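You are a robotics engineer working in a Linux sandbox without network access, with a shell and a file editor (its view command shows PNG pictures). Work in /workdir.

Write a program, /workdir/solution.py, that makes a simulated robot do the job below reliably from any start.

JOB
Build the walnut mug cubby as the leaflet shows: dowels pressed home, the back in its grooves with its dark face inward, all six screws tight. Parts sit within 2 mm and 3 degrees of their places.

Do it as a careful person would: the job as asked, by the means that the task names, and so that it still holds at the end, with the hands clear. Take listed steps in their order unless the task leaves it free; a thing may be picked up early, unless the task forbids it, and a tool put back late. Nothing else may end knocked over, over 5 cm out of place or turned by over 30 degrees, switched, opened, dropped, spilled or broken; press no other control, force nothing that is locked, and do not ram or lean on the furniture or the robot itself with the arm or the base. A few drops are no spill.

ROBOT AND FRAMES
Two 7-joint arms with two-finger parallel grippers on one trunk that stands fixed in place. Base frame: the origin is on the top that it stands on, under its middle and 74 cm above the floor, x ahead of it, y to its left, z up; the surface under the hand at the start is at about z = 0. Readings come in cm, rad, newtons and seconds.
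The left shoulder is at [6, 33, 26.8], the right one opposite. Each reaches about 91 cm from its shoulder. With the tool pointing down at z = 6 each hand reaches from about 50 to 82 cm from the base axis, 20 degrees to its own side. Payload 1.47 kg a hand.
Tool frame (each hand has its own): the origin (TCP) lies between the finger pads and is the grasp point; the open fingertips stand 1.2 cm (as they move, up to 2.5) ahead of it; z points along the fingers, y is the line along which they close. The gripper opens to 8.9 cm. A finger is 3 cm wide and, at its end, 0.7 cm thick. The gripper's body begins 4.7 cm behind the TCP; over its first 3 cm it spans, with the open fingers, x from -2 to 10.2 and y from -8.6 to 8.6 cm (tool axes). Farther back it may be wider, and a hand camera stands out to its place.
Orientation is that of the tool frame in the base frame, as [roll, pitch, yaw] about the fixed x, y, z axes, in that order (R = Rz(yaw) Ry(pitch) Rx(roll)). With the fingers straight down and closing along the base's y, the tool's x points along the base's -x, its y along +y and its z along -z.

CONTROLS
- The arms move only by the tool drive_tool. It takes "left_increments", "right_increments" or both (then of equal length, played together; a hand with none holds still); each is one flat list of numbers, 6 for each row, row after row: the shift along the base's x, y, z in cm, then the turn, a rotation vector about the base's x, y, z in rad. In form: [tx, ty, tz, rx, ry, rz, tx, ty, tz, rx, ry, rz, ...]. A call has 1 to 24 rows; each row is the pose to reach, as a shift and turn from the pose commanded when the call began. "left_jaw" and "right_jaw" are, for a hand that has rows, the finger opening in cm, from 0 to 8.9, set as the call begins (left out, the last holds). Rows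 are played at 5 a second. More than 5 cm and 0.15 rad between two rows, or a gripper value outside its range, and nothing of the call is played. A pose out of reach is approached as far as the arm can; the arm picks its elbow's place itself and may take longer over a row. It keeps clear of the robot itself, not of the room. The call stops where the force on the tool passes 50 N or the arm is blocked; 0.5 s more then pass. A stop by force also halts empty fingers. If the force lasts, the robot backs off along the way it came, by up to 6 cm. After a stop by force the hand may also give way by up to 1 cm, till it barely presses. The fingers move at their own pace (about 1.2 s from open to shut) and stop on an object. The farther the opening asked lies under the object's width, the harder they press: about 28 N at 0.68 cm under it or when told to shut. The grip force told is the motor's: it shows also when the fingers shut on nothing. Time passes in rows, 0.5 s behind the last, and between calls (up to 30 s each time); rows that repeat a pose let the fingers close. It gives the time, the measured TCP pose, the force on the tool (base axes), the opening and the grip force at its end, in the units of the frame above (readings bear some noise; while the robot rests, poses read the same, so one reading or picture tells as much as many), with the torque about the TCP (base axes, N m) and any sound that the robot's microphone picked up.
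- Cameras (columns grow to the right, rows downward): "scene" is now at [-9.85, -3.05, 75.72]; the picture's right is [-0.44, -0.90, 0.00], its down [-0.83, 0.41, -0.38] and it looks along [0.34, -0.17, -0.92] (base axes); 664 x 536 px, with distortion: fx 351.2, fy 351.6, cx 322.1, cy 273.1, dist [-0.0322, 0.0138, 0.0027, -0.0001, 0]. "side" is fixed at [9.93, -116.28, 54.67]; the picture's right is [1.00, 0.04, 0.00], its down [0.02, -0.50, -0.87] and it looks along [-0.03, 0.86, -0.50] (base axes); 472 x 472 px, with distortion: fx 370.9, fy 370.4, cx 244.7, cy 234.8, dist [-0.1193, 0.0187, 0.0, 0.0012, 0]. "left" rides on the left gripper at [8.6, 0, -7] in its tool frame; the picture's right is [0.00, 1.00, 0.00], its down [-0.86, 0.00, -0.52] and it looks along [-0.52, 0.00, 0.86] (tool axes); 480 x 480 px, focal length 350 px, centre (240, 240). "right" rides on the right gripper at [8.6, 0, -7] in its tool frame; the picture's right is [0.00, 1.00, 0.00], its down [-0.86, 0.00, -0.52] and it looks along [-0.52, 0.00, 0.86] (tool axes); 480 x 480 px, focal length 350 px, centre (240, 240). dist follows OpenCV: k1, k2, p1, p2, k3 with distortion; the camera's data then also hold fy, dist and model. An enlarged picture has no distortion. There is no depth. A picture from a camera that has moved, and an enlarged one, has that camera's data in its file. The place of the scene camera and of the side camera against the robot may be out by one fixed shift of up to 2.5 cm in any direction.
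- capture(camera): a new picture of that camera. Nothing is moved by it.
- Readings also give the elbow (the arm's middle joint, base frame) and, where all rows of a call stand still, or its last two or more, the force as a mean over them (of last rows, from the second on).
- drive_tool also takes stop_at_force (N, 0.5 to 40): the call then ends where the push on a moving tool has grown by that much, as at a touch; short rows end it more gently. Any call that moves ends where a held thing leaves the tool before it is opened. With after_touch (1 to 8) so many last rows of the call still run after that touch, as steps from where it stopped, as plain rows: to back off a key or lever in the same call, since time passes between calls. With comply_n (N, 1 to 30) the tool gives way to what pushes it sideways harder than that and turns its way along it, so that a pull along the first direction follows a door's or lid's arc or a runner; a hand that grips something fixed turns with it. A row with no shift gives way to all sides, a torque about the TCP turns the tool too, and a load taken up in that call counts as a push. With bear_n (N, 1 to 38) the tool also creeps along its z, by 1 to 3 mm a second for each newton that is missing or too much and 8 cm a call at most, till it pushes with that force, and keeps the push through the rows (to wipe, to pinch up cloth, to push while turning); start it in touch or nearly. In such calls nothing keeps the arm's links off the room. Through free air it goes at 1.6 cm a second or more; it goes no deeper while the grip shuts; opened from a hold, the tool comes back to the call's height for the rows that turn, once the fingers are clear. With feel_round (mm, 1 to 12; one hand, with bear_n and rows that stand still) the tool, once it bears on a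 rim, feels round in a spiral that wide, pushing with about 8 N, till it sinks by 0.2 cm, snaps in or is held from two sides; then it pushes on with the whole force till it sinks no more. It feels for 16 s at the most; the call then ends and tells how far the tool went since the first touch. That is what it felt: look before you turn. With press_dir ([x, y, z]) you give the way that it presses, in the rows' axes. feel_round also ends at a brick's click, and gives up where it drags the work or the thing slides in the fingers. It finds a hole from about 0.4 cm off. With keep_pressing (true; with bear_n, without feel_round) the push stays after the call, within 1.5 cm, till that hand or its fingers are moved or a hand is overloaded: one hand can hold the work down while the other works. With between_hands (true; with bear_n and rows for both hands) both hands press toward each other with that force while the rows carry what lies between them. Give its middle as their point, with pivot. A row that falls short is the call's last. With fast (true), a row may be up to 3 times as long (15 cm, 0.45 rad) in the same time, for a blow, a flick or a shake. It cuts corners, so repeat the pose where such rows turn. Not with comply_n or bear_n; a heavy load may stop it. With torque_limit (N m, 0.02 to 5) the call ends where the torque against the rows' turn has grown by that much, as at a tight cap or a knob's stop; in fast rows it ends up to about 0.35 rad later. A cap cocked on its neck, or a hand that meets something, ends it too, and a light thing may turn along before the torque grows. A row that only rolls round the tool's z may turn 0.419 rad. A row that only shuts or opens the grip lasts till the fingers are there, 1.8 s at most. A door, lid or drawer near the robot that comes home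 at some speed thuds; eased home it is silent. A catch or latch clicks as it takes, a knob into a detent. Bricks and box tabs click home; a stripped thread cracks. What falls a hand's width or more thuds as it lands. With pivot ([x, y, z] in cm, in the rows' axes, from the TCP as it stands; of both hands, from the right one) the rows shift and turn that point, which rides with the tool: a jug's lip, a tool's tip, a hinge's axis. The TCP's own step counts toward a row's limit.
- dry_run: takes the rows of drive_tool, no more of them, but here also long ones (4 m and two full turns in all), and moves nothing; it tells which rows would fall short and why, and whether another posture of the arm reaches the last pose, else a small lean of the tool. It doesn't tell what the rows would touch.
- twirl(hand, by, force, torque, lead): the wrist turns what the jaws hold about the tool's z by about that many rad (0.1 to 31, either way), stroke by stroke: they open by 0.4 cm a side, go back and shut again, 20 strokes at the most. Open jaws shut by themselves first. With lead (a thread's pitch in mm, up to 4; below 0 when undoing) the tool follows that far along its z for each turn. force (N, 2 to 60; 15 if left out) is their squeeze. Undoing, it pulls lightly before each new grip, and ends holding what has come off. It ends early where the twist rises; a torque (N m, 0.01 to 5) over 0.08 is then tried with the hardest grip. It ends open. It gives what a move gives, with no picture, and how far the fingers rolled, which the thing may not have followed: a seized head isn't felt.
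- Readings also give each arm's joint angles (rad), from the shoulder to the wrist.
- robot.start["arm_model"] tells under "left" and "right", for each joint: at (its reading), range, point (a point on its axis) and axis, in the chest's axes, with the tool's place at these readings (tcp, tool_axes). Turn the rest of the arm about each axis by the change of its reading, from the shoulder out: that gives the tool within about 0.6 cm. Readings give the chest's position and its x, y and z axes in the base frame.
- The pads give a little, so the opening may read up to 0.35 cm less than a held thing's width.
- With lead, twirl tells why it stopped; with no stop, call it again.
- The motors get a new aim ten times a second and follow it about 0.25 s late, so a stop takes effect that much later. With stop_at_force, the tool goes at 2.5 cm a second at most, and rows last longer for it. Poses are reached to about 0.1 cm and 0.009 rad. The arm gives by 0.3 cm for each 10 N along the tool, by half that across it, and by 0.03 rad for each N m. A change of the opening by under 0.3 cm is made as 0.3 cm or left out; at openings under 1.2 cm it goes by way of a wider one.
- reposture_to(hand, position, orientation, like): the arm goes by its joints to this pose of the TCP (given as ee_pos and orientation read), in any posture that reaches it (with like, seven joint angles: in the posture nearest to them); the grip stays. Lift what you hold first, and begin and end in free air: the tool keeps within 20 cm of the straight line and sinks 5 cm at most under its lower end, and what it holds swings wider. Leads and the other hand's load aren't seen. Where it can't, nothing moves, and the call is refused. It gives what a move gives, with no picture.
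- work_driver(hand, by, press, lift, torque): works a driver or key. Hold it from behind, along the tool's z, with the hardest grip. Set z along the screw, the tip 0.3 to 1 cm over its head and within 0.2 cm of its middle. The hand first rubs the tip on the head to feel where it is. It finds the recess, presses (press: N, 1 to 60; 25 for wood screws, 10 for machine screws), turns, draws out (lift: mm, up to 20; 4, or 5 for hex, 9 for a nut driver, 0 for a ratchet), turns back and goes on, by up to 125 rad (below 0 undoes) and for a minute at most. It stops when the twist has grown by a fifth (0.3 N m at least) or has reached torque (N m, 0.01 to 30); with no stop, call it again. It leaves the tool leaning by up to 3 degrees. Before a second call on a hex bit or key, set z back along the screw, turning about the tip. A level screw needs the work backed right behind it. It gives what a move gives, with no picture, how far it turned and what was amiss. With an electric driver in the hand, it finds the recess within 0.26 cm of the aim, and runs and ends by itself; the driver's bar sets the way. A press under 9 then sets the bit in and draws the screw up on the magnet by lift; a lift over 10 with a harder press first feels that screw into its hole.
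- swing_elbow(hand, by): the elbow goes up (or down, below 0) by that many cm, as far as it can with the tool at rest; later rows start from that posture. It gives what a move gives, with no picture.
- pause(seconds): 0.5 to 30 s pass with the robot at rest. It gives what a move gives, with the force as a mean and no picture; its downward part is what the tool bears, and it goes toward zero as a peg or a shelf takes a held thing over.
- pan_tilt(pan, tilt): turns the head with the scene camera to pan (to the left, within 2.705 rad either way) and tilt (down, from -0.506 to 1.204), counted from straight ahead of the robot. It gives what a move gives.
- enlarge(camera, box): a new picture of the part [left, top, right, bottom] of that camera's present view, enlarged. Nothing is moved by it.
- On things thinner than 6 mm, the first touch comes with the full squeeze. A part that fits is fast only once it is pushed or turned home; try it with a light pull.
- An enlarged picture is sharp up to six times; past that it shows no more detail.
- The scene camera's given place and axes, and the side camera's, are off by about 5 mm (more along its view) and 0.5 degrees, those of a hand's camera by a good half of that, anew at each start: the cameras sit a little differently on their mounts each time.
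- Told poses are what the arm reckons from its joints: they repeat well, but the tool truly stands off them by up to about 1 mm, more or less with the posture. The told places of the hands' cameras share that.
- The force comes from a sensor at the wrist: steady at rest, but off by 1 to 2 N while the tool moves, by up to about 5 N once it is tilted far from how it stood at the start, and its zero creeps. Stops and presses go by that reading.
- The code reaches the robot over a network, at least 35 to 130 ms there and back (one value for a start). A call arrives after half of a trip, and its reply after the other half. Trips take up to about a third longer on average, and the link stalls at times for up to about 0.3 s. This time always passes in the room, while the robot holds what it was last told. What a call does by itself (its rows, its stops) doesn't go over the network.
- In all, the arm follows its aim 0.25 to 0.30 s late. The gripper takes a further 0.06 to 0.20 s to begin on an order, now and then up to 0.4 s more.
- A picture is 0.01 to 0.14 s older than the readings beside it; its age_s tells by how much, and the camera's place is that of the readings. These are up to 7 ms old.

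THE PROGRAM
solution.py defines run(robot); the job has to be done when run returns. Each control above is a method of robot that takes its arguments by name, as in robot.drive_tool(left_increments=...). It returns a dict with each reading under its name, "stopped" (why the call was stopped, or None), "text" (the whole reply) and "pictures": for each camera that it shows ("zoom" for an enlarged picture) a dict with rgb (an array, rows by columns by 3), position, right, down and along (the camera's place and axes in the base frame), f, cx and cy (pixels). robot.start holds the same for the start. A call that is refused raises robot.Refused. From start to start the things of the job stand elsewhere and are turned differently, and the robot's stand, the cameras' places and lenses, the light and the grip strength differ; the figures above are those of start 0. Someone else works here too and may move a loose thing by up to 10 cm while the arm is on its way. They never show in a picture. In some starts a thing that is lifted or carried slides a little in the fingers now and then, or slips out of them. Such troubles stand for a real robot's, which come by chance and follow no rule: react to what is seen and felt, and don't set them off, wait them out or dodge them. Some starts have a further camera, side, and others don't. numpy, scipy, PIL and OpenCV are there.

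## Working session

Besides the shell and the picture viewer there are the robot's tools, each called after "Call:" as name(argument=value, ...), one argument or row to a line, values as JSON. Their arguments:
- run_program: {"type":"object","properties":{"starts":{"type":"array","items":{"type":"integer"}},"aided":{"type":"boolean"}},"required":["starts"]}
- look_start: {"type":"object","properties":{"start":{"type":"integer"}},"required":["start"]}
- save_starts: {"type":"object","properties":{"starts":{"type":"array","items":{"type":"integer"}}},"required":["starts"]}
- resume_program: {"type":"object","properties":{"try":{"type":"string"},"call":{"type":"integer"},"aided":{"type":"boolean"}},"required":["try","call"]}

Start 0 reads:
clock: 0.0
left_ee_pos: [38.68, -5.81, 30.22]
left_orientation: [-3.141, -0.002, 3.139]
left_wrist_force: [0.0, 0.0, 0.0]
left_ft_torque: [0.0, 0.0, 0.0]
left_opening: 8.88
left_grasp_force: 0.1
left_joint angles: [0.777, 0.098, 0.099, 1.712, -0.009, 1.333, -2.265]
left_elbow: [11.39, 27.02, 55.49]
right_ee_pos: [41.3, -50.88, 30.81]
right_orientation: [-3.142, 0.0, 3.141]
right_wrist_force: [0.0, 0.0, 0.0]
right_ft_torque: [0.0, 0.0, 0.0]
right_opening: 8.88
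right_grasp_force: 0.1
right_joint angles: [-1.171, -0.353, 0.595, 2.098, 0.201, 1.342, 2.492]
right_elbow: [6.4, -26.3, 55.82]
chest position: [-0.0, -0.01, 26.8]
chest axes: [[1.0, 0.0, 0.0], [0.0, 1.0, 0.0], [0.0, 0.0, 1.0]]
head pan, tilt: [-0.459, 1.176]
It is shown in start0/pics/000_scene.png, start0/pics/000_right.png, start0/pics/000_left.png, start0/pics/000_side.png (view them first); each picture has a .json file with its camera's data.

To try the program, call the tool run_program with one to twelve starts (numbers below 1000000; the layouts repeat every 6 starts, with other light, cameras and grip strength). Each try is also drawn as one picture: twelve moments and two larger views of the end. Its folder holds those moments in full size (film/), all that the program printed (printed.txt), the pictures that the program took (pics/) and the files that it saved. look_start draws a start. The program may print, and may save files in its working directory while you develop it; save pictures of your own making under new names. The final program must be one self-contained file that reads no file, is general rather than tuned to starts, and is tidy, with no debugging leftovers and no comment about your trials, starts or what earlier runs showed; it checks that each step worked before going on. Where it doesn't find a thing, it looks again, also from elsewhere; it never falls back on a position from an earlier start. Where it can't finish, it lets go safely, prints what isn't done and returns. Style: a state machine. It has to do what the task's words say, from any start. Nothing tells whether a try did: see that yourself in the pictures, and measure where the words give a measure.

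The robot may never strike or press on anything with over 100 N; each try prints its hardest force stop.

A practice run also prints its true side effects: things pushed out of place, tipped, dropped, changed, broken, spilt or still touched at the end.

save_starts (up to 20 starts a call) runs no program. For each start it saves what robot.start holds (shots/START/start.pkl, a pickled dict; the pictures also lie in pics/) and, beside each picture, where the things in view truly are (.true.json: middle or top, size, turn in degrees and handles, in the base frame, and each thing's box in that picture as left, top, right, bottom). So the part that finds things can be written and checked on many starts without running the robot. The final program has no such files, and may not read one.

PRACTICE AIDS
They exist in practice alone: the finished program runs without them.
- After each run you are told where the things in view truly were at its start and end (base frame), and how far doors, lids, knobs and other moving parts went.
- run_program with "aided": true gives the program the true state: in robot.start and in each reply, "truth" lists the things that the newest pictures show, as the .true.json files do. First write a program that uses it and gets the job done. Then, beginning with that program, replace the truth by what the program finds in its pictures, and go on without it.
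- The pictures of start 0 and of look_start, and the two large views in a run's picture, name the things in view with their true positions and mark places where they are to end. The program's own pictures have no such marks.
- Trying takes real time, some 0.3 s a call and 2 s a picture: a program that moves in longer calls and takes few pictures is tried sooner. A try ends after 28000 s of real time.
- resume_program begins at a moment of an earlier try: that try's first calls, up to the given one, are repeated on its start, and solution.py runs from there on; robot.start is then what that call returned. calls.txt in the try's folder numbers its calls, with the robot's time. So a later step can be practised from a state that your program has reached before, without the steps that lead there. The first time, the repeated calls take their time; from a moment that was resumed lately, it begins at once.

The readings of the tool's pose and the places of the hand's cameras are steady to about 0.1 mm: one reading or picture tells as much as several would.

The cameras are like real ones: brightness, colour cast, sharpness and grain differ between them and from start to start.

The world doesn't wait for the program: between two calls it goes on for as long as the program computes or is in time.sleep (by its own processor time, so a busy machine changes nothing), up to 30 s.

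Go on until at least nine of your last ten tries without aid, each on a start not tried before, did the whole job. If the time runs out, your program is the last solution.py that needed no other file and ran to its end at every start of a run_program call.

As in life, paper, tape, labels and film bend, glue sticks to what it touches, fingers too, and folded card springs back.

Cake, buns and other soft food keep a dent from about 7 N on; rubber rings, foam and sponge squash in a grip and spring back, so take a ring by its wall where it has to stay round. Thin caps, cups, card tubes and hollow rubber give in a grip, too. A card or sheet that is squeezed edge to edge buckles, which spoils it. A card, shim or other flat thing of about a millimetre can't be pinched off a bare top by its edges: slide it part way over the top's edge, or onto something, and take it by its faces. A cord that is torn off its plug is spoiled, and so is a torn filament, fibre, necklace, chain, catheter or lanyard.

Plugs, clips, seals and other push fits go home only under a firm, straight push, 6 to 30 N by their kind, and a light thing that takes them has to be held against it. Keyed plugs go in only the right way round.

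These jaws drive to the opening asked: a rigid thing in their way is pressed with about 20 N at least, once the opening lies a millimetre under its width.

```bash
cd /workdir; ls -laR . | head -60; nproc; free -g; python3 -c "import cv2, scipy, numpy; print(cv2.__version__, scipy.__version__, numpy.__version__)"; python3 --version
```

```text
.:
total 16
drwxr-xr-x  4 agent agent 4096 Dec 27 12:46 .
drwxr-xr-x 22 root  root  4096 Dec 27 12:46 ..
drwxr-xr-x  2 agent agent 4096 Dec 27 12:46 pics
drwxr-xr-x  3 agent agent 4096 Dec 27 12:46 start0

./pics:
total 8
drwxr-xr-x 2 agent agent 4096 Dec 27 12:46 .
drwxr-xr-x 4 agent agent 4096 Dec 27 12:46 ..

./start0:
total 12
drwxr-xr-x 3 agent agent 4096 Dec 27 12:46 .
drwxr-xr-x 4 agent agent 4096 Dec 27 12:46 ..
drwxr-xr-x 2 agent agent 4096 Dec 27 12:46 pics

./start0/pics:
total 1360
drwxr-xr-x 2 agent agent   4096 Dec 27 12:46 .
drwxr-xr-x 3 agent agent   4096 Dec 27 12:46 ..
-rw-r--r-- 1 agent agent    191 Jan  1  1970 000_left.json
-rw-r--r-- 1 agent agent 243406 Jan  1  1970 000_left.png
-rw-r--r-- 1 agent agent    194 Jan  1  1970 000_right.json
-rw-r--r-- 1 agent agent 252608 Jan  1  1970 000_right.png
-rw-r--r-- 1 agent agent    275 Jan  1  1970 000_scene.json
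-rw-r--r-- 1 agent agent 530041 Jan  1  1970 000_scene.png
-rw-r--r-- 1 agent agent    270 Jan  1  1970 000_side.json
-rw-r--r-- 1 agent agent 333114 Jan  1  1970 000_side.png
2
               total        used        free      shared  buff/cache   available
Mem:               3           0           3           0           0           3
Swap:              0           0           0
4.12.0 1.16.1 2.3.5
Python 3.13.15
```

View /workdir/start0/pics/000_scene.png

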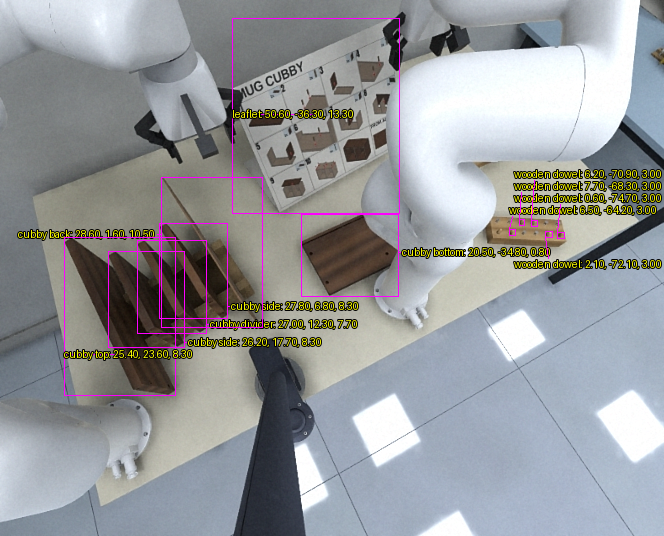

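View /workdir/start0/pics/000_right.png

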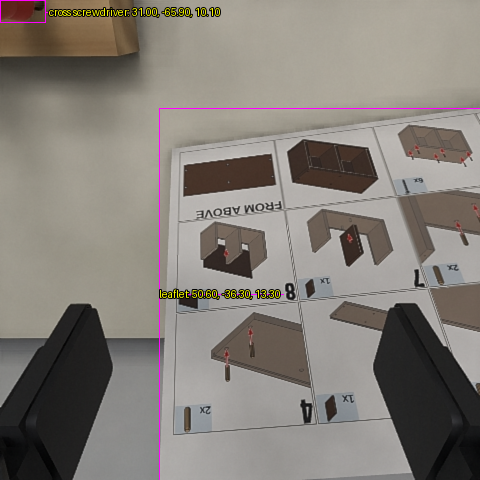

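View /workdir/start0/pics/000_left.png

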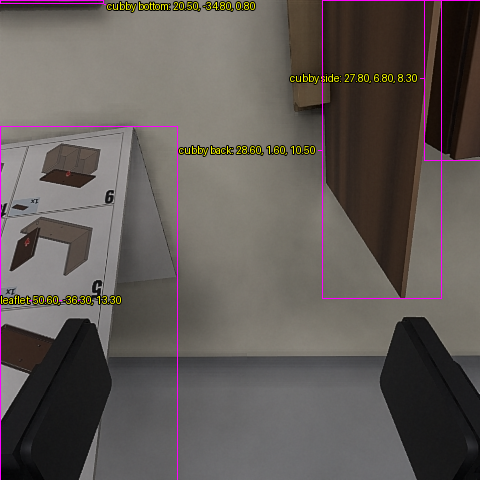

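View /workdir/start0/pics/000_side.png

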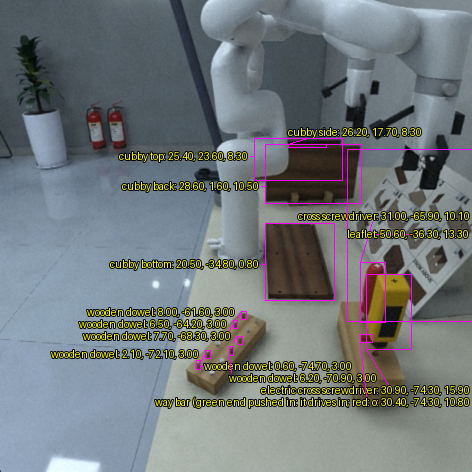

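Call:
save_starts(
  starts=[0,1,2,3,4,5,6,7,8,9,10,11],
)

```text
shots/0: start.pkl, pics/000_scene.true.json, pics/000_right.true.json, pics/000_left.true.json, pics/000_side.true.json
shots/1: start.pkl, pics/000_scene.true.json, pics/000_right.true.json, pics/000_left.true.json, pics/000_side.true.json
shots/2: start.pkl, pics/000_scene.true.json, pics/000_right.true.json, pics/000_left.true.json, pics/000_side.true.json
shots/3: start.pkl, pics/000_scene.true.json, pics/000_right.true.json, pics/000_left.true.json, pics/000_side.true.json
shots/4: start.pkl, pics/000_scene.true.json, pics/000_right.true.json, pics/000_left.true.json, pics/000_side.true.json
shots/5: start.pkl, pics/000_scene.true.json, pics/000_right.true.json, pics/000_left.true.json, pics/000_side.true.json
shots/6: start.pkl, pics/000_scene.true.json, pics/000_right.true.json, pics/000_left.true.json, pics/000_side.true.json
shots/7: start.pkl, pics/000_scene.true.json, pics/000_right.true.json, pics/000_left.true.json, pics/000_side.true.json
shots/8: start.pkl, pics/000_scene.true.json, pics/000_right.true.json, pics/000_left.true.json, pics/000_side.true.json
shots/9: start.pkl, pics/000_scene.true.json, pics/000_right.true.json, pics/000_left.true.json, pics/000_side.true.json
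shots/10: start.pkl, pics/000_scene.true.json, pics/000_right.true.json, pics/000_left.true.json, pics/000_side.true.json
shots/11: start.pkl, pics/000_scene.true.json, pics/000_right.true.json, pics/000_left.true.json, pics/000_side.true.json
```

```bash
cd /workdir; cat start0/pics/*.json; ls -R shots | head -40
```

```text
{"position": [30.07, -5.71, 37.16], "right": [0.0022, 1.0, 0.0002], "down": [0.8565, -0.002, 0.5162], "along": [0.5162, -0.001, -0.8565], "f": 349.8, "cx": 240.0, "cy": 240.0, "age_s": 0.082}{"position": [32.65, -50.88, 37.74], "right": [0.0017, 1.0, 0.0002], "down": [0.8555, -0.0016, 0.5178], "along": [0.5178, -0.0007, -0.8555], "f": 349.8, "cx": 240.0, "cy": 240.0, "age_s": 0.094}{"position": [-9.85, -3.05, 75.72], "right": [-0.4433, -0.8964, 0.0], "down": [-0.8277, 0.4094, -0.3839], "along": [0.3442, -0.1702, -0.9234], "f": 351.2, "cx": 322.1, "cy": 273.1, "fy": 351.6, "dist": [-0.0322, 0.0138, 0.0027, -0.0001, 0], "model": "radial", "age_s": 0.103}{"position": [9.93, -116.28, 54.67], "right": [0.9993, 0.0386, 0.0], "down": [0.0193, -0.5005, -0.8655], "along": [-0.0334, 0.8649, -0.5008], "f": 370.9, "cx": 244.7, "cy": 234.8, "fy": 370.4, "dist": [-0.1193, 0.0187, 0.0, 0.0012, 0], "model": "radial", "age_s": 0.102}shots:
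0
1
10
11
2
3
4
5
6
7
8
9

shots/0:
pics
start.pkl

shots/0/pics:
000_left.json
000_left.png
000_left.true.json
000_right.json
000_right.png
000_right.true.json
000_scene.json
000_scene.png
000_scene.true.json
000_side.json
000_side.png
000_side.true.json

shots/1:
pics
start.pkl

shots/1/pics:
000_left.json
000_left.png
000_left.true.json
```

```bash
cd /workdir; cat shots/0/pics/000_side.true.json; echo; cat shots/0/pics/000_scene.true.json; echo; python3 -c "
import pickle
d=pickle.load(open('shots/0/start.pkl','rb'))
for k,v in d.items():
    if k=='pictures':
        for c,p in v.items(): print(c,{a:(b if a!='rgb' else b.shape) for a,b in p.items()})
    else: print(k,':',v)
"
```

```text
{"time_s": 0.0, "things": [{"name": "cubby bottom", "centre": [20.5, -34.8, 0.8], "size": [34.0, 15.0, 1.6], "yaw": -89.0, "tilt": 180, "foot_top_z": [0.0, 1.6], "box": [265, 223, 334, 300]}, {"name": "cubby side", "centre": [26.2, 17.7, 8.3], "size": [18.3, 15.0, 1.6], "yaw": 8.0, "tilt": 90, "foot_top_z": [0.8, 15.8], "box": [288, 144, 326, 147]}, {"name": "cubby side", "centre": [27.8, 6.8, 8.3], "size": [18.3, 15.0, 1.6], "yaw": 8.0, "tilt": 90, "foot_top_z": [0.8, 15.8]}, {"name": "cubby divider", "centre": [27.0, 12.3, 7.7], "size": [18.3, 13.7, 1.6], "yaw": 8.0, "tilt": 90, "foot_top_z": [0.8, 14.5]}, {"name": "cubby back", "centre": [28.6, 1.6, 10.5], "size": [31.8, 19.3, 0.3], "yaw": 8.0, "tilt": 89, "foot_top_z": [0.8, 20.1], "box": [265, 144, 361, 203]}, {"name": "cubby top", "centre": [25.4, 23.6, 8.3], "size": [34.0, 15.0, 1.6], "yaw": 8.0, "tilt": 90, "foot_top_z": [0.8, 15.8], "box": [254, 138, 342, 180]}, {"name": "wooden dowel", "centre": [8.0, -61.6, 3.0], "size": [0.8, 0.8, 3.0], "yaw": -119.0, "tilt": 0, "foot_top_z": [1.5, 4.5], "box": [241, 311, 246, 319]},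 {"name": "wooden dowel", "centre": [6.5, -64.2, 3.0], "size": [0.8, 0.8, 3.0], "yaw": -119.0, "tilt": 0, "foot_top_z": [1.5, 4.5], "box": [233, 320, 237, 328]}, {"name": "wooden dowel", "centre": [2.1, -72.1, 3.0], "size": [0.8, 0.8, 3.0], "yaw": -119.0, "tilt": 0, "foot_top_z": [1.5, 4.5], "box": [205, 350, 210, 358]}, {"name": "wooden dowel", "centre": [0.6, -74.7, 3.0], "size": [0.8, 0.8, 3.0], "yaw": -119.0, "tilt": 0, "foot_top_z": [1.5, 4.5], "box": [196, 360, 200, 369]}, {"name": "wooden dowel", "centre": [7.7, -68.3, 3.0], "size": [0.8, 0.8, 3.0], "yaw": -119.0, "tilt": 0, "foot_top_z": [1.5, 4.5], "box": [237, 336, 242, 344]}, {"name": "wooden dowel", "centre": [6.2, -70.9, 3.0], "size": [0.8, 0.8, 3.0], "yaw": -119.0, "tilt": 0, "foot_top_z": [1.5, 4.5], "box": [229, 346, 233, 355]}, {"name": "cross screwdriver", "centre": [31.0, -65.9, 10.1], "size": [3.2, 2.8, 19.0], "yaw": -90.0, "tilt": 1, "foot_top_z": [0.6, 19.6], "box": [360, 262, 385, 322]}, {"name": "leaflet", "centre": [50.6, -36.3, 13.3], "size": [42.0, 19.3, 26.5], "yaw": -83.0, "tilt": 0, "foot_top_z": [0.0, 26.5], "box": [347, 149, 502, 321]}, {"name": "electric cross screwdriver", "centre": [30.9, -74.3, 15.9], "size": [4.2, 4.2, 13.4], "yaw": -90.0, "tilt": 0, "foot_top_z": [9.2, 22.6], "box": [366, 274, 411, 349]}, {"name": "way bar (green end pushed in: it drives in; red: o", "centre": [30.4, -74.3, 10.8], "moves": "slides", "axis": [-1.0, 0.0, -0.01], "now": 0.5, "shut_open": [-0.5, 0.5], "box": [360, 334, 372, 342]}]}
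{"time_s": 0.0, "things": [{"name": "cubby bottom", "centre": [20.5, -34.8, 0.8], "size": [34.0, 15.0, 1.6], "yaw": -89.0, "tilt": 180, "foot_top_z": [0.0, 1.6], "box": [301, 214, 398, 296]}, {"name": "cubby side", "centre": [26.2, 17.7, 8.3], "size": [18.3, 15.0, 1.6], "yaw": 8.0, "tilt": 90, "foot_top_z": [0.8, 15.8], "box": [108, 251, 184, 347]}, {"name": "cubby side", "centre": [27.8, 6.8, 8.3], "size": [18.3, 15.0, 1.6], "yaw": 8.0, "tilt": 90, "foot_top_z": [0.8, 15.8], "box": [159, 223, 227, 318]}, {"name": "cubby divider", "centre": [27.0, 12.3, 7.7], "size": [18.3, 13.7, 1.6], "yaw": 8.0, "tilt": 90, "foot_top_z": [0.8, 14.5], "box": [137, 240, 206, 333]}, {"name": "cubby back", "centre": [28.6, 1.6, 10.5], "size": [31.8, 19.3, 0.3], "yaw": 8.0, "tilt": 89, "foot_top_z": [0.8, 20.1], "box": [161, 177, 262, 327]}, {"name": "cubby top", "centre": [25.4, 23.6, 8.3], "size": [34.0, 15.0, 1.6], "yaw": 8.0, "tilt": 90, "foot_top_z": [0.8, 15.8], "box": [64, 237, 175, 395]}, {"name": "wooden dowel", "centre": [8.0, -61.6, 3.0], "size": [0.8, 0.8, 3.0], "yaw": -119.0, "tilt": 0, "foot_top_z": [1.5, 4.5]}, {"name": "wooden dowel", "centre": [6.5, -64.2, 3.0], "size": [0.8, 0.8, 3.0], "yaw": -119.0, "tilt": 0, "foot_top_z": [1.5, 4.5], "box": [509, 229, 515, 235]}, {"name": "wooden dowel", "centre": [2.1, -72.1, 3.0], "size": [0.8, 0.8, 3.0], "yaw": -119.0, "tilt": 0, "foot_top_z": [1.5, 4.5], "box": [545, 231, 552, 237]}, {"name": "wooden dowel", "centre": [0.6, -74.7, 3.0], "size": [0.8, 0.8, 3.0], "yaw": -119.0, "tilt": 0, "foot_top_z": [1.5, 4.5], "box": [557, 232, 564, 238]}, {"name": "wooden dowel", "centre": [7.7, -68.3, 3.0], "size": [0.8, 0.8, 3.0], "yaw": -119.0, "tilt": 0, "foot_top_z": [1.5, 4.5], "box": [519, 219, 524, 225]}, {"name": "wooden dowel", "centre":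 [6.2, -70.9, 3.0], "size": [0.8, 0.8, 3.0], "yaw": -119.0, "tilt": 0, "foot_top_z": [1.5, 4.5], "box": [531, 220, 537, 226]}, {"name": "cross screwdriver", "centre": [31.0, -65.9, 10.1], "size": [3.2, 2.8, 19.0], "yaw": -90.0, "tilt": 1, "foot_top_z": [0.6, 19.6]}, {"name": "leaflet", "centre": [50.6, -36.3, 13.3], "size": [42.0, 19.3, 26.5], "yaw": -83.0, "tilt": 0, "foot_top_z": [0.0, 26.5], "box": [232, 18, 399, 213]}, {"name": "electric cross screwdriver", "centre": [30.9, -74.3, 15.9], "size": [4.2, 4.2, 13.4], "yaw": -90.0, "tilt": 0, "foot_top_z": [9.2, 22.6]}, {"name": "way bar (green end pushed in: it drives in; red: o", "centre": [30.4, -74.3, 10.8], "moves": "slides", "axis": [-1.0, 0.0, -0.01], "now": 0.5, "shut_open": [-0.5, 0.5]}]}
stopped : None
text : clock: 0.0
left_ee_pos: [38.68, -5.81, 30.22]
left_orientation: [-3.141, -0.002, 3.139]
left_wrist_force: [0.0, 0.0, 0.0]
left_ft_torque: [0.0, 0.0, 0.0]
left_opening: 8.88
left_grasp_force: 0.1
left_joint angles: [0.777, 0.098, 0.099, 1.712, -0.009, 1.333, -2.265]
left_elbow: [11.39, 27.02, 55.49]
right_ee_pos: [41.3, -50.88, 30.81]
right_orientation: [-3.142, 0.0, 3.141]
right_wrist_force: [0.0, 0.0, 0.0]
right_ft_torque: [0.0, 0.0, 0.0]
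right_opening: 8.88
right_grasp_force: 0.1
right_joint angles: [-1.171, -0.353, 0.595, 2.098, 0.201, 1.342, 2.492]
right_elbow: [6.4, -26.3, 55.82]
chest position: [-0.0, -0.01, 26.8]
chest axes: [[1.0, 0.0, 0.0], [0.0, 1.0, 0.0], [0.0, 0.0, 1.0]]
head pan, tilt: [-0.459, 1.176]
clock : 0.0
left_ee_pos : [38.68, -5.81, 30.22]
left_orientation : [-3.141, -0.002, 3.139]
left_wrist_force : [0.0, 0.0, 0.0]
left_ft_torque : [0.0, 0.0, 0.0]
left_opening : 8.88
left_grasp_force : 0.1
left_joint angles : [0.777, 0.098, 0.099, 1.712, -0.009, 1.333, -2.265]
left_elbow : [11.39, 27.02, 55.49]
right_ee_pos : [41.3, -50.88, 30.81]
right_orientation : [-3.142, 0.0, 3.141]
right_wrist_force : [0.0, 0.0, 0.0]
right_ft_torque : [0.0, 0.0, 0.0]
right_opening : 8.88
right_grasp_force : 0.1
right_joint angles : [-1.171, -0.353, 0.595, 2.098, 0.201, 1.342, 2.492]
right_elbow : [6.4, -26.3, 55.82]
chest position : [-0.0, -0.01, 26.8]
chest axes : [[1.0, 0.0, 0.0], [0.0, 1.0, 0.0], [0.0, 0.0, 1.0]]
head pan, tilt : [-0.459, 1.176]
scene {'position': array([-9.85, -3.05, 75.72]), 'right': array([-0.4433, -0.8964,  0.    ]), 'down': array([-0.8277,  0.4094, -0.3839]), 'along': array([ 0.3442, -0.1702, -0.9234]), 'f': 351.2, 'cx': 322.1, 'cy': 273.1, 'fy': 351.6, 'dist': array([-0.0322,  0.0138,  0.0027, -0.0001,  0.    ]), 'model': 'radial', 'age_s': 0.103, 'rgb': (536, 664, 3)}
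right {'position': array([ 32.65, -50.88,  37.74]), 'right': array([1.7e-03, 1.0e+00, 2.0e-04]), 'down': array([ 0.8555, -0.0016,  0.5178]), 'along': array([ 5.178e-01, -7.000e-04, -8.555e-01]), 'f': 349.8, 'cx': 240.0, 'cy': 240.0, 'age_s': 0.094, 'rgb': (480, 480, 3)}
left {'position': array([30.07, -5.71, 37.16]), 'right': array([2.2e-03, 1.0e+00, 2.0e-04]), 'down': array([ 0.8565, -0.002 ,  0.5162]), 'along': array([ 0.5162, -0.001 , -0.8565]), 'f': 349.8, 'cx': 240.0, 'cy': 240.0, 'age_s': 0.082, 'rgb': (480, 480, 3)}
side {'position': array([   9.93, -116.28,   54.67]), 'right': array([0.9993, 0.0386, 0.    ]), 'down': array([ 0.0193, -0.5005, -0.8655]), 'along': array([-0.0334,  0.8649, -0.5008]), 'f': 370.9, 'cx': 244.7, 'cy': 234.8, 'fy': 370.4, 'dist': array([-0.1193,  0.0187,  0.    ,  0.0012,  0.    ]), 'model': 'radial', 'age_s': 0.102, 'rgb': (472, 472, 3)}
arm_model : {'left': {'at': [0.7758, 0.09704, 0.10001, 1.71252, -0.00908, 1.33361, -2.26491], 'range': [[-3.05433, 3.05433], [-2.02458, 2.05949], [-3.05433, 3.05433], [-0.05236, 3.15905], [-3.05433, 3.05433], [-1.65806, 3.10669], [-3.05433, 3.05433]], 'point': [[6.0, 33.0, 0.0], [6.0, 33.0, 0.0], [8.02, 31.01, 29.17], [11.37, 27.0, 28.66], [33.86, 0.04, 28.11], [33.86, 0.04, 28.11], [38.71, -5.81, 18.41]], 'axis': [[0.0, 0.0, -1.0], [0.7003, 0.7139, 0.0], [-0.0691, 0.0678, -0.9953], [0.7678, 0.6407, -0.0097], [-0.6209, 0.7476, 0.2359], [0.7692, 0.6391, -0.0009], [0.0012, -0.0001, 1.0]], 'slides': [False, False, False, False, False, False, False], 'tcp': [38.69, -5.81, 3.43], 'tool_axes': [[-1.0, 0.0009, 0.0012], [0.0009, 1.0, 0.0001], [-0.0012, 0.0001, -1.0]]}, 'right': {'at': [-1.17077, -0.35256, 0.59533, 2.09841, 0.20036, 1.34286, 2.49163], 'range': [[-3.05433, 3.05433], [-2.02458, 2.05949], [-3.05433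, 3.05433], [-0.05236, 3.15905], [-3.05433, 3.05433], [-1.65806, 3.10669], [-3.05433, 3.05433]], 'point': [[6.0, -33.0, 0.0], [6.0, -33.0, 0.0], [2.06, -23.68, 27.5], [6.36, -26.29, 29.0], [35.22, -46.3, 28.68], [35.22, -46.3, 28.68], [41.27, -50.9, 18.98]], 'axis': [[0.0, 0.0, 1.0], [0.921, 0.3895, 0.0], [-0.1345, 0.318, 0.9385], [0.5575, 0.8073, -0.1936], [0.7755, -0.5897, -0.2255], [0.6053, 0.796, 0.0003], [0.0006, 0.0, -1.0]], 'slides': [False, False, False, False, False, False, False], 'tcp': [41.28, -50.9, 4.0], 'tool_axes': [[-1.0, 0.0002, -0.0006], [0.0002, 1.0, 0.0], [0.0006, 0.0, -1.0]]}}
```

```bash
cd /workdir; python3 -c "
from PIL import Image
import os
ims=[Image.open(f'shots/{i}/pics/000_scene.png') for i in range(6)]
print([i.size for i in ims])
W=max(i.size[0] for i in ims);H=max(i.size[1] for i in ims)
m=Image.new('RGB',(3*W,2*H))
for k,i in enumerate(ims): m.paste(i,((k%3)*W,(k//3)*H))
m.save('pics/m_scene.png')
for i in range(12): print(i, sorted(os.listdir(f'shots/{i}/pics')))
"
```

```text
[(664, 536), (664, 536), (664, 536), (664, 536), (664, 536), (664, 536)]
0 ['000_left.json', '000_left.png', '000_left.true.json', '000_right.json', '000_right.png', '000_right.true.json', '000_scene.json', '000_scene.png', '000_scene.true.json', '000_side.json', '000_side.png', '000_side.true.json']
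1 ['000_left.json', '000_left.png', '000_left.true.json', '000_right.json', '000_right.png', '000_right.true.json', '000_scene.json', '000_scene.png', '000_scene.true.json', '000_side.json', '000_side.png', '000_side.true.json']
2 ['000_left.json', '000_left.png', '000_left.true.json', '000_right.json', '000_right.png', '000_right.true.json', '000_scene.json', '000_scene.png', '000_scene.true.json', '000_side.json', '000_side.png', '000_side.true.json']
3 ['000_left.json', '000_left.png', '000_left.true.json', '000_right.json', '000_right.png', '000_right.true.json', '000_scene.json', '000_scene.png', '000_scene.true.json', '000_side.json', '000_side.png', '000_side.true.json']
4 ['000_left.json', '000_left.png', '000_left.true.json', '000_right.json', '000_right.png', '000_right.true.json', '000_scene.json', '000_scene.png', '000_scene.true.json', '000_side.json', '000_side.png', '000_side.true.json']
5 ['000_left.json', '000_left.png', '000_left.true.json', '000_right.json', '000_right.png', '000_right.true.json', '000_scene.json', '000_scene.png', '000_scene.true.json', '000_side.json', '000_side.png', '000_side.true.json']
6 ['000_left.json', '000_left.png', '000_left.true.json', '000_right.json', '000_right.png', '000_right.true.json', '000_scene.json', '000_scene.png', '000_scene.true.json', '000_side.json', '000_side.png', '000_side.true.json']
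7 ['000_left.json', '000_left.png', '000_left.true.json', '000_right.json', '000_right.png', '000_right.true.json', '000_scene.json', '000_scene.png', '000_scene.true.json', '000_side.json', '000_side.png', '000_side.true.json']
8 ['000_left.json', '000_left.png', '000_left.true.json', '000_right.json', '000_right.png', '000_right.true.json', '000_scene.json', '000_scene.png', '000_scene.true.json', '000_side.json', '000_side.png', '000_side.true.json']
9 ['000_left.json', '000_left.png', '000_left.true.json', '000_right.json', '000_right.png', '000_right.true.json', '000_scene.json', '000_scene.png', '000_scene.true.json', '000_side.json', '000_side.png', '000_side.true.json']
10 ['000_left.json', '000_left.png', '000_left.true.json', '000_right.json', '000_right.png', '000_right.true.json', '000_scene.json', '000_scene.png', '000_scene.true.json', '000_side.json', '000_side.png', '000_side.true.json']
11 ['000_left.json', '000_left.png', '000_left.true.json', '000_right.json', '000_right.png', '000_right.true.json', '000_scene.json', '000_scene.png', '000_scene.true.json', '000_side.json', '000_side.png', '000_side.true.json']
```

View /workdir/pics/m_scene.png

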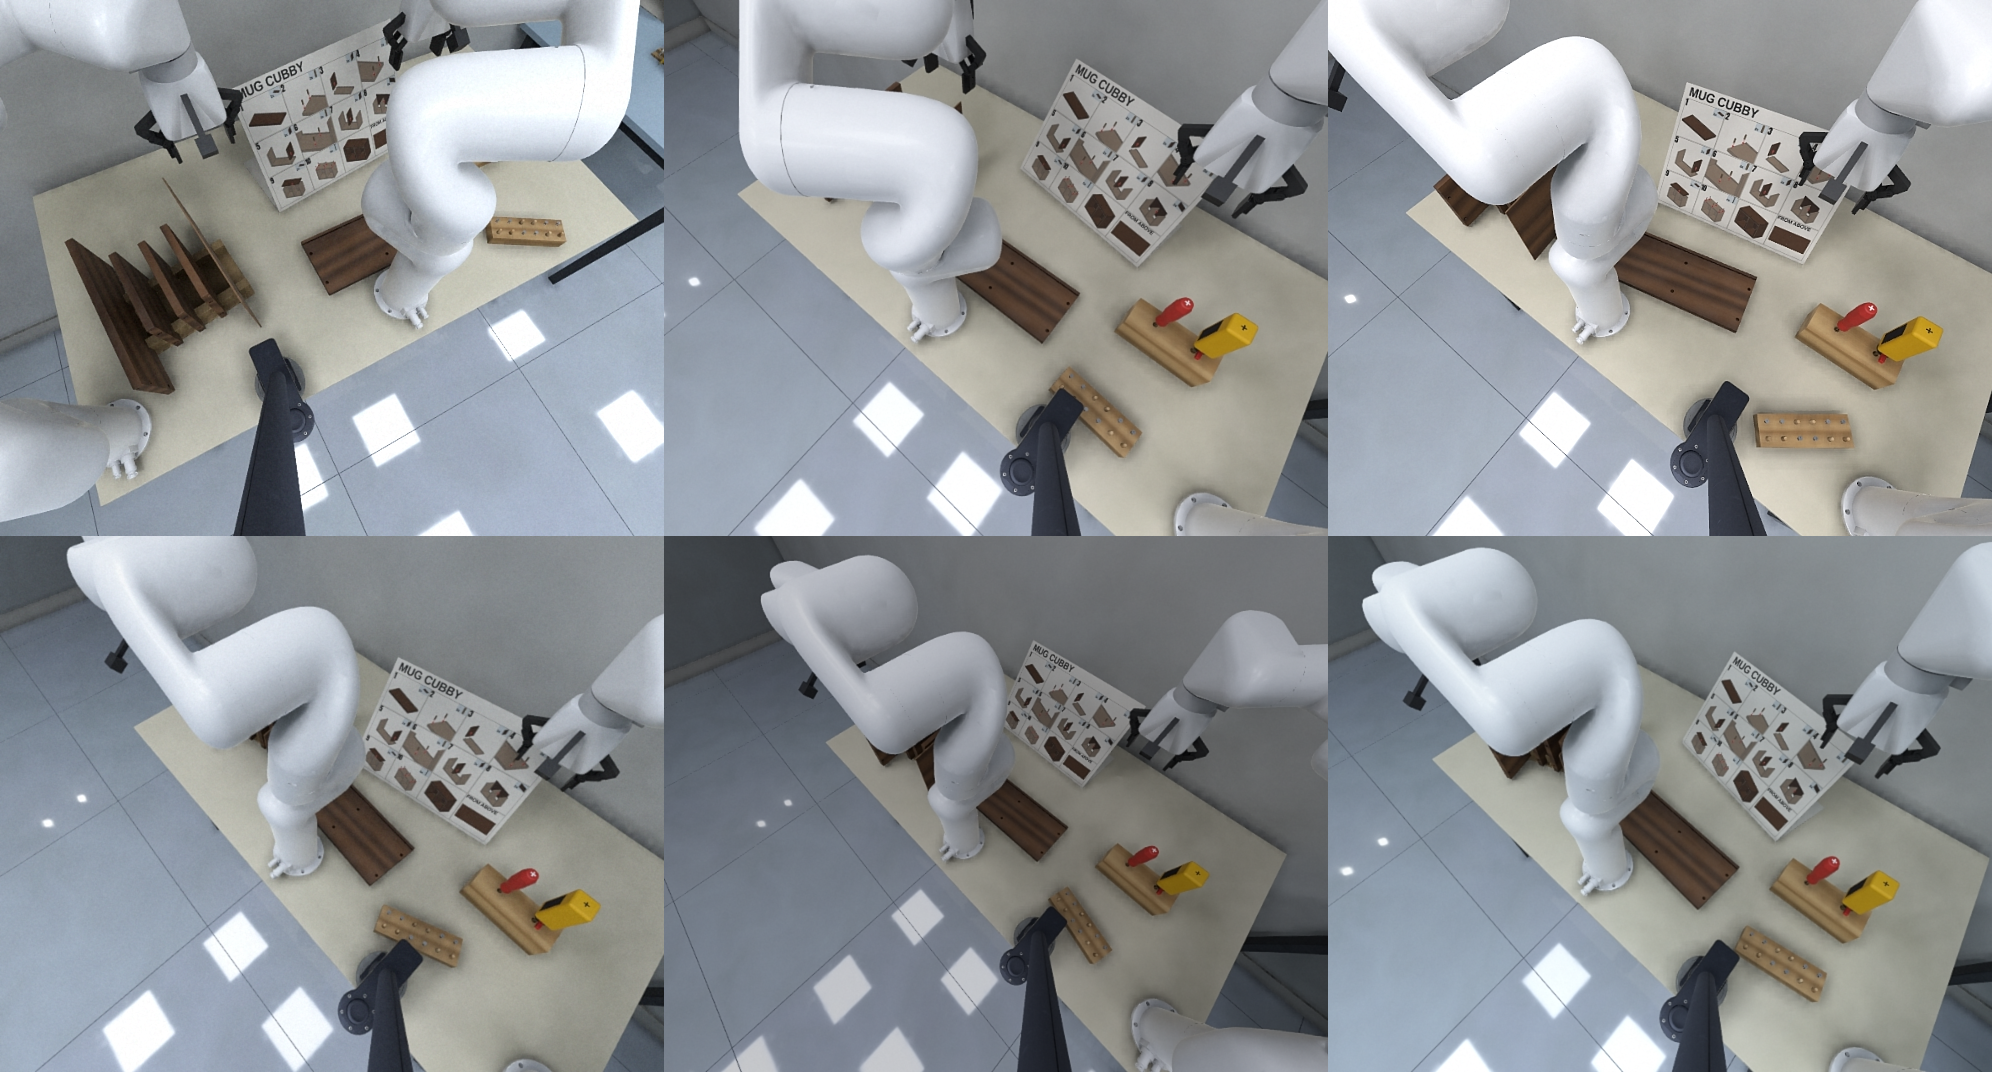

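```bash
cd /workdir; python3 -c "
import json,glob,pickle
for i in range(12):
    seen={}
    for f in sorted(glob.glob(f'shots/{i}/pics/*.true.json')):
        for t in json.load(open(f))['things']:
            seen[(t['name'],tuple(t['centre']))]=t
    d=pickle.load(open(f'shots/{i}/start.pkl','rb'))
    print('START',i,d['left_ee_pos'],d['right_ee_pos'],d['chest position'],d['head pan, tilt'], d['scene']['position'], d['arm_model']['left']['point'][0], d['arm_model']['right']['point'][0])
    if i<7:
      for k,t in sorted(seen.items()):
        print('   ',t['name'][:26],t['centre'],t.get('size'),t.get('yaw'),t.get('tilt'),t.get('now',''),t.get('axis',''))
"
```

```text
Traceback (most recent call last):
  File "<string>", line 9, in <module>
    print('START',i,d['left_ee_pos'],d['right_ee_pos'],d['chest position'],d['head pan, tilt'], d['scene']['position'], d['arm_model']['left']['point'][0], d['arm_model']['right']['point'][0])
                                                                                                ~^^^^^^^^^
KeyError: 'scene'
```

```bash
cd /workdir; python3 -c "
import json,glob,pickle
for i in range(12):
    seen={}
    for f in sorted(glob.glob(f'shots/{i}/pics/*.true.json')):
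        for t in json.load(open(f))['things']:
            seen[(t['name'],tuple(t['centre']))]=t
    d=pickle.load(open(f'shots/{i}/start.pkl','rb'))
    print('START',i,d['left_ee_pos'],d['right_ee_pos'],d['chest position'],d['head pan, tilt'], d['pictures']['scene']['position'],d['pictures']['scene']['f'],d['pictures']['left']['f'],d['pictures']['right']['f'], d['arm_model']['left']['point'][0], d['arm_model']['right']['point'][0])
    if i<8:
      for k,t in sorted(seen.items()):
        print('   ',t['name'][:26],t['centre'],t.get('size'),t.get('yaw'),t.get('tilt'),t.get('now',''),t.get('axis',''))
"
```

```text
START 0 [38.68, -5.81, 30.22] [41.3, -50.88, 30.81] [-0.0, -0.01, 26.8] [-0.459, 1.176] [-9.85 -3.05 75.72] 351.2 349.8 349.8 [6.0, 33.0, 0.0] [6.0, -33.0, 0.0]
    cross screwdriver [31.0, -65.9, 10.1] [3.2, 2.8, 19.0] -90.0 1  
    cubby back [28.6, 1.6, 10.5] [31.8, 19.3, 0.3] 8.0 89  
    cubby bottom [20.5, -34.8, 0.8] [34.0, 15.0, 1.6] -89.0 180  
    cubby divider [27.0, 12.3, 7.7] [18.3, 13.7, 1.6] 8.0 90  
    cubby side [26.2, 17.7, 8.3] [18.3, 15.0, 1.6] 8.0 90  
    cubby side [27.8, 6.8, 8.3] [18.3, 15.0, 1.6] 8.0 90  
    cubby top [25.4, 23.6, 8.3] [34.0, 15.0, 1.6] 8.0 90  
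    electric cross screwdriver [30.9, -74.3, 15.9] [4.2, 4.2, 13.4] -90.0 0  
    leaflet [50.6, -36.3, 13.3] [42.0, 19.3, 26.5] -83.0 0  
    way bar (green end pushed  [30.4, -74.3, 10.8] None None None 0.5 [-1.0, 0.0, -0.01]
    wooden dowel [0.6, -74.7, 3.0] [0.8, 0.8, 3.0] -119.0 0  
    wooden dowel [2.1, -72.1, 3.0] [0.8, 0.8, 3.0] -119.0 0  
    wooden dowel [6.2, -70.9, 3.0] [0.8, 0.8, 3.0] -119.0 0  
    wooden dowel [6.5, -64.2, 3.0] [0.8, 0.8, 3.0] -119.0 0  
    wooden dowel [7.7, -68.3, 3.0] [0.8, 0.8, 3.0] -119.0 0  
    wooden dowel [8.0, -61.6, 3.0] [0.8, 0.8, 3.0] -119.0 0  
START 1 [35.92, 53.09, 33.74] [39.07, 2.82, 35.5] [-0.02, 0.01, 26.81] [0.688, 1.105] [-10.16   4.8   76.23] 351.5 349.8 349.8 [6.0, 33.0, 0.0] [6.0, -33.0, 0.0]
    cross screwdriver [31.0, -5.9, 10.1] [3.2, 2.8, 19.0] -90.0 1  
    cubby back [28.3, 57.1, 10.5] [31.8, 19.3, 0.3] 5.0 89  
    cubby bottom [22.3, 27.4, 0.8] [34.0, 15.0, 1.6] -90.0 180  
    cubby divider [27.3, 67.8, 7.7] [18.3, 13.7, 1.6] 5.0 90  
    cubby side [26.8, 73.3, 8.3] [18.3, 15.0, 1.6] 5.0 90  
    cubby side [27.8, 62.3, 8.3] [18.3, 15.0, 1.6] 5.0 90  
    cubby top [26.2, 79.2, 8.3] [34.0, 15.0, 1.6] 5.0 90  
    electric cross screwdriver [30.9, -14.3, 15.9] [4.2, 4.2, 13.4] -90.0 0  
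    tool block [31.0, -10.0, 3.5] [19.0, 7.0, 7.0] -90.0 0  
    way bar (green end pushed  [30.4, -14.3, 10.8] None None None 0.5 [-1.0, 0.0, -0.01]
    wooden dowel [7.8, -12.9, 3.0] [0.8, 0.8, 3.0] -95.0 0  
    wooden dowel [8.1, -9.9, 3.0] [0.8, 0.8, 3.0] -95.0 0  
    wooden dowel [8.8, -1.0, 3.0] [0.8, 0.8, 3.0] -95.0 0  
    wooden dowel [9.1, 2.0, 3.0] [0.8, 0.8, 3.0] -95.0 0  
    wooden dowel [11.3, -7.2, 3.0] [0.8, 0.8, 3.0] -95.0 0  
    wooden dowel [11.6, -4.2, 3.0] [0.8, 0.8, 3.0] -95.0 0  
START 2 [6.84, 73.03, 35.14] [38.68, 5.88, 31.82] [-0.0, -0.01, 26.79] [0.644, 1.098] [-9.9   4.58 76.29] 354.1 349.8 349.8 [6.0, 33.0, 0.0] [6.0, -33.0, 0.0]
    cubby back [21.6, 57.3, 10.5] [31.8, 19.3, 0.3] 7.0 89  
    cubby bottom [24.1, 23.8, 0.8] [34.0, 15.0, 1.6] -78.0 180  
    cubby divider [20.3, 67.9, 7.7] [18.3, 13.7, 1.6] 7.0 90  
    cubby side [19.7, 73.4, 8.3] [18.3, 15.0, 1.6] 7.0 90  
    cubby side [21.0, 62.5, 8.3] [18.3, 15.0, 1.6] 7.0 90  
    cubby top [19.0, 79.4, 8.3] [34.0, 15.0, 1.6] 7.0 90  
    wood screw [8.3, -14.9, 2.3] [0.8, 0.8, 3.5] -53.0 2  
    wood screw [9.0, -10.7, 2.3] [0.8, 0.8, 3.5] -53.0 2  
    wood screw [10.1, -17.3, 2.3] [0.8, 0.8, 3.5] -53.0 2  
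    wood screw [16.1, -20.3, 2.3] [0.8, 0.8, 3.5] -53.0 2  
    wooden dowel [4.7, -10.1, 3.0] [0.8, 0.8, 3.0] -53.0 0  
    wooden dowel [6.5, -12.5, 3.0] [0.8, 0.8, 3.0] -53.0 0  
    wooden dowel [10.7, -13.1, 3.0] [0.8, 0.8, 3.0] -53.0 0  
    wooden dowel [11.9, -19.7, 3.0] [0.8, 0.8, 3.0] -53.0 0  
    wooden dowel [12.5, -15.5, 3.0] [0.8, 0.8, 3.0] -53.0 0  
    wooden dowel [13.7, -22.1, 3.0] [0.8, 0.8, 3.0] -53.0 0  
START 3 [6.85, 73.03, 28.95] [46.06, 5.07, 27.61] [-0.01, 0.0, 26.81] [0.831, 1.08] [-10.75   5.75  76.42] 329.4 349.8 349.8 [6.0, 33.0, 0.0] [6.0, -33.0, 0.0]
    board holder [28.4, 66.5, 2.0] [29.0, 16.0, 4.0] -81.0 0  
    cross screwdriver [31.0, -5.9, 10.1] [3.2, 2.8, 19.0] -90.0 1  
    cubby back [30.2, 55.4, 10.5] [31.8, 19.3, 0.3] 9.0 89  
    cubby bottom [21.6, 31.3, 0.8] [34.0, 15.0, 1.6] -94.0 180  
    cubby divider [28.5, 66.0, 7.7] [18.3, 13.7, 1.6] 9.0 90  
    cubby side [27.6, 71.5, 8.3] [18.3, 15.0, 1.6] 9.0 90  
    cubby side [29.3, 60.6, 8.3] [18.3, 15.0, 1.6] 9.0 90  
    cubby top [26.7, 77.4, 8.3] [34.0, 15.0, 1.6] 9.0 90  
    electric cross screwdriver [30.9, -14.3, 15.9] [4.2, 4.2, 13.4] -90.0 0  
    leaflet [48.5, 24.2, 13.3] [42.0, 19.3, 26.5] -81.0 0  
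    screw stand [12.1, 0.2, 1.6] [18.0, 6.0, 3.1] -67.0 0  
    tool block [31.0, -10.0, 3.5] [19.0, 7.0, 7.0] -90.0 0  
    way bar (green end pushed  [30.4, -14.3, 10.8] None None None 0.5 [-1.0, 0.0, -0.01]
    wooden dowel [12.5, -4.5, 3.0] [0.8, 0.8, 3.0] -67.0 0  
    wooden dowel [13.7, -7.3, 3.0] [0.8, 0.8, 3.0] -67.0 0  
START 4 [6.9, 73.06, 28.41] [45.41, 8.75, 29.05] [0.01, 0.0, 26.81] [0.792, 1.1] [-10.66   5.42  76.27] 264.5 349.8 349.8 [6.0, 33.0, 0.0] [6.0, -33.0, 0.0]
    cubby back [24.0, 54.4, 10.5] [31.8, 19.3, 0.3] 8.0 89  
    cubby bottom [23.8, 29.5, 0.8] [34.0, 15.0, 1.6] -89.0 180  
    cubby divider [22.5, 65.1, 7.7] [18.3, 13.7, 1.6] 8.0 90  
    cubby side [21.8, 70.6, 8.3] [18.3, 15.0, 1.6] 8.0 90  
    cubby side [23.3, 59.7, 8.3] [18.3, 15.0, 1.6] 8.0 90  
    cubby top [21.0, 76.5, 8.3] [34.0, 15.0, 1.6] 8.0 90  
    wood screw [9.4, -7.1, 2.3] [0.8, 0.8, 3.5] -104.0 2  
    wood screw [10.1, -4.2, 2.3] [0.8, 0.8, 3.5] -104.0 2  
    wood screw [13.8, -2.0, 2.3] [0.8, 0.8, 3.5] -104.0 2  
    wood screw [14.5, 0.9, 2.3] [0.8, 0.8, 3.5] -104.0 2  
    wooden dowel [7.8, -12.9, 3.0] [0.8, 0.8, 3.0] -104.0 0  
    wooden dowel [8.6, -10.0, 3.0] [0.8, 0.8, 3.0] -104.0 0  
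    wooden dowel [10.8, -1.2, 3.0] [0.8, 0.8, 3.0] -104.0 0  
    wooden dowel [11.6, 1.7, 3.0] [0.8, 0.8, 3.0] -104.0 0  
    wooden dowel [12.2, -7.8, 3.0] [0.8, 0.8, 3.0] -104.0 0  
    wooden dowel [13.0, -4.9, 3.0] [0.8, 0.8, 3.0] -104.0 0  
START 5 [6.87, 73.04, 27.17] [39.07, 2.73, 36.96] [0.0, 0.01, 26.8] [0.717, 1.009] [-9.64  5.55 77.01] 330.4 349.8 349.8 [6.0, 33.0, 0.0] [6.0, -33.0, 0.0]
    board holder [25.6, 68.7, 2.0] [29.0, 16.0, 4.0] -73.0 0  
    cross screwdriver [31.0, -5.9, 10.1] [3.2, 2.8, 19.0] -90.0 1  
    cubby back [28.9, 57.9, 10.5] [31.8, 19.3, 0.3] 17.0 89  
    cubby bottom [21.4, 25.7, 0.8] [34.0, 15.0, 1.6] -96.0 180  
    cubby divider [25.8, 68.2, 7.7] [18.3, 13.7, 1.6] 17.0 90  
    cubby side [24.2, 73.5, 8.3] [18.3, 15.0, 1.6] 17.0 90  
    cubby side [27.4, 63.0, 8.3] [18.3, 15.0, 1.6] 17.0 90  
    cubby top [22.5, 79.3, 8.3] [34.0, 15.0, 1.6] 17.0 90  
    electric cross screwdriver [30.9, -14.3, 15.9] [4.2, 4.2, 13.4] -90.0 0  
    way bar (green end pushed  [30.4, -14.3, 10.8] None None None 0.5 [-1.0, 0.0, -0.01]
    wooden dowel [11.6, -2.9, 3.0] [0.8, 0.8, 3.0] -82.0 0  
    wooden dowel [12.0, -5.9, 3.0] [0.8, 0.8, 3.0] -82.0 0  
    wooden dowel [13.3, -14.8, 3.0] [0.8, 0.8, 3.0] -82.0 0  
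    wooden dowel [13.8, -17.8, 3.0] [0.8, 0.8, 3.0] -82.0 0  
    wooden dowel [15.4, -8.4, 3.0] [0.8, 0.8, 3.0] -82.0 0  
    wooden dowel [15.9, -11.4, 3.0] [0.8, 0.8, 3.0] -82.0 0  
START 6 [31.64, -4.95, 37.31] [18.56, -71.03, 28.07] [0.01, -0.01, 26.79] [-0.449, 1.175] [-9.81 -2.99 75.72] 328.4 349.8 349.8 [6.0, 33.0, 0.0] [6.0, -33.0, 0.0]
    cross screwdriver [31.0, -65.9, 10.1] [3.2, 2.8, 19.0] -90.0 1  
    cubby back [28.6, 1.6, 10.5] [31.8, 19.3, 0.3] 8.0 89  
    cubby bottom [20.5, -34.8, 0.8] [34.0, 15.0, 1.6] -89.0 180  
    cubby divider [27.0, 12.2, 7.7] [18.3, 13.7, 1.6] 8.0 90  
    cubby side [26.2, 17.7, 8.3] [18.3, 15.0, 1.6] 8.0 90  
    cubby side [27.8, 6.8, 8.3] [18.3, 15.0, 1.6] 8.0 90  
    cubby top [25.4, 23.6, 8.3] [34.0, 15.0, 1.6] 8.0 90  
    electric cross screwdriver [30.9, -74.3, 15.9] [4.2, 4.2, 13.4] -90.0 0  
    electric cross screwdriver [31.0, -74.3, 5.5] None None None -0.0 [-0.01, 0.0, 1.0]
    tool block [31.0, -70.0, 3.5] [19.0, 7.0, 7.0] -90.0 0  
    way bar (green end pushed  [30.4, -74.3, 10.8] None None None 0.5 [-1.0, 0.0, -0.01]
    wood screw [9.2, -65.7, 2.3] [0.8, 0.8, 3.5] -119.0 2  
    wood screw [10.6, -63.1, 2.3] [0.8, 0.8, 3.5] -119.0 2  
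    wooden dowel [0.6, -74.7, 3.0] [0.8, 0.8, 3.0] -119.0 0  
    wooden dowel [6.2, -70.9, 3.0] [0.8, 0.8, 3.0] -119.0 0  
    wooden dowel [8.0, -61.6, 3.0] [0.8, 0.8, 3.0] -119.0 0  
START 7 [36.94, 52.35, 30.6] [39.06, 3.3, 30.35] [-0.01, -0.0, 26.82] [0.674, 1.07] [-9.83  4.93 76.51] 337.1 349.8 349.8 [6.0, 33.0, 0.0] [6.0, -33.0, 0.0]
    board holder [27.3, 68.3, 2.0] [29.0, 16.0, 4.0] -85.0 0  
    cross screwdriver [31.0, -5.9, 10.1] [3.2, 2.8, 19.0] -90.0 1  
    cubby back [28.3, 57.1, 10.5] [31.8, 19.3, 0.3] 5.0 89  
    cubby bottom [22.3, 27.4, 0.8] [34.0, 15.0, 1.6] -90.0 180  
    cubby divider [27.3, 67.8, 7.7] [18.3, 13.7, 1.6] 5.0 90  
    cubby side [26.8, 73.3, 8.3] [18.3, 15.0, 1.6] 5.0 90  
    cubby side [27.8, 62.3, 8.3] [18.3, 15.0, 1.6] 5.0 90  
    cubby top [26.2, 79.2, 8.3] [34.0, 15.0, 1.6] 5.0 90  
    electric cross screwdriver [30.9, -14.3, 15.9] [4.2, 4.2, 13.4] -90.0 0  
    leaflet [58.1, 22.5, 13.3] [42.0, 19.3, 26.5] -99.0 0  
    tool block [31.0, -10.0, 3.5] [19.0, 7.0, 7.0] -90.0 0  
    way bar (green end pushed  [30.4, -14.3, 10.8] None None None 0.5 [-1.0, 0.0, -0.01]
    wooden dowel [7.8, -12.9, 3.0] [0.8, 0.8, 3.0] -95.0 0  
    wooden dowel [8.1, -9.9, 3.0] [0.8, 0.8, 3.0] -95.0 0  
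    wooden dowel [11.3, -7.2, 3.0] [0.8, 0.8, 3.0] -95.0 0  
    wooden dowel [11.6, -4.2, 3.0] [0.8, 0.8, 3.0] -95.0 0  
START 8 [6.8, 73.03, 35.81] [38.96, 3.99, 28.42] [-0.01, 0.0, 26.8] [0.63, 1.096] [-9.83  4.5  76.29] 343.6 349.8 349.8 [6.0, 33.0, 0.0] [6.0, -33.0, 0.0]
START 9 [6.85, 73.05, 34.75] [38.34, 7.78, 30.64] [0.01, -0.0, 26.81] [0.923, 1.051] [-11.14   6.43  76.66] 304.5 349.8 349.8 [6.0, 33.0, 0.0] [6.0, -33.0, 0.0]
START 10 [6.84, 73.04, 33.76] [38.74, 6.03, 34.81] [0.0, -0.0, 26.79] [0.808, 1.114] [-10.84   5.4   76.16] 280.2 349.8 349.8 [6.0, 33.0, 0.0] [6.0, -33.0, 0.0]
START 11 [39.67, 41.89, 37.45] [45.77, 6.83, 26.71] [-0.01, -0.01, 26.82] [0.635, 1.045] [-9.48  4.81 76.69] 332.0 349.8 349.8 [6.0, 33.0, 0.0] [6.0, -33.0, 0.0]
```

Call:
look_start(
  start=2,
)

```text
clock: 0.0
left_ee_pos: [6.84, 73.03, 35.14]
left_orientation: [3.14, 0.0, 3.141]
left_wrist_force: [0.0, 0.0, 0.0]
left_ft_torque: [0.0, 0.0, 0.0]
left_opening: 8.88
left_grasp_force: 0.0
left_joint angles: [-1.522, -0.262, -0.024, 1.96, -0.005, 1.443, 1.597]
left_elbow: [5.8, 30.49, 56.5]
right_ee_pos: [38.68, 5.88, 31.82]
right_orientation: [-3.141, 0.0, -3.141]
right_wrist_force: [0.0, 0.0, 0.0]
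right_ft_torque: [0.0, 0.0, 0.0]
right_opening: 8.88
right_grasp_force: 0.1
right_joint angles: [0.812, 0.098, 0.065, 1.665, -0.005, 1.377, -2.265]
right_elbow: [11.31, -26.88, 55.5]
chest position: [-0.0, -0.01, 26.79]
chest axes: [[1.0, -0.0002, 0.0], [0.0002, 1.0, 0.0], [0.0, 0.0, 1.0]]
head pan, tilt: [0.644, 1.098]
pictures: runs/002_start2/pics/000_scene.png, runs/002_start2/pics/000_right.png, runs/002_start2/pics/000_left.png, runs/002_start2/pics/000_side.png
```

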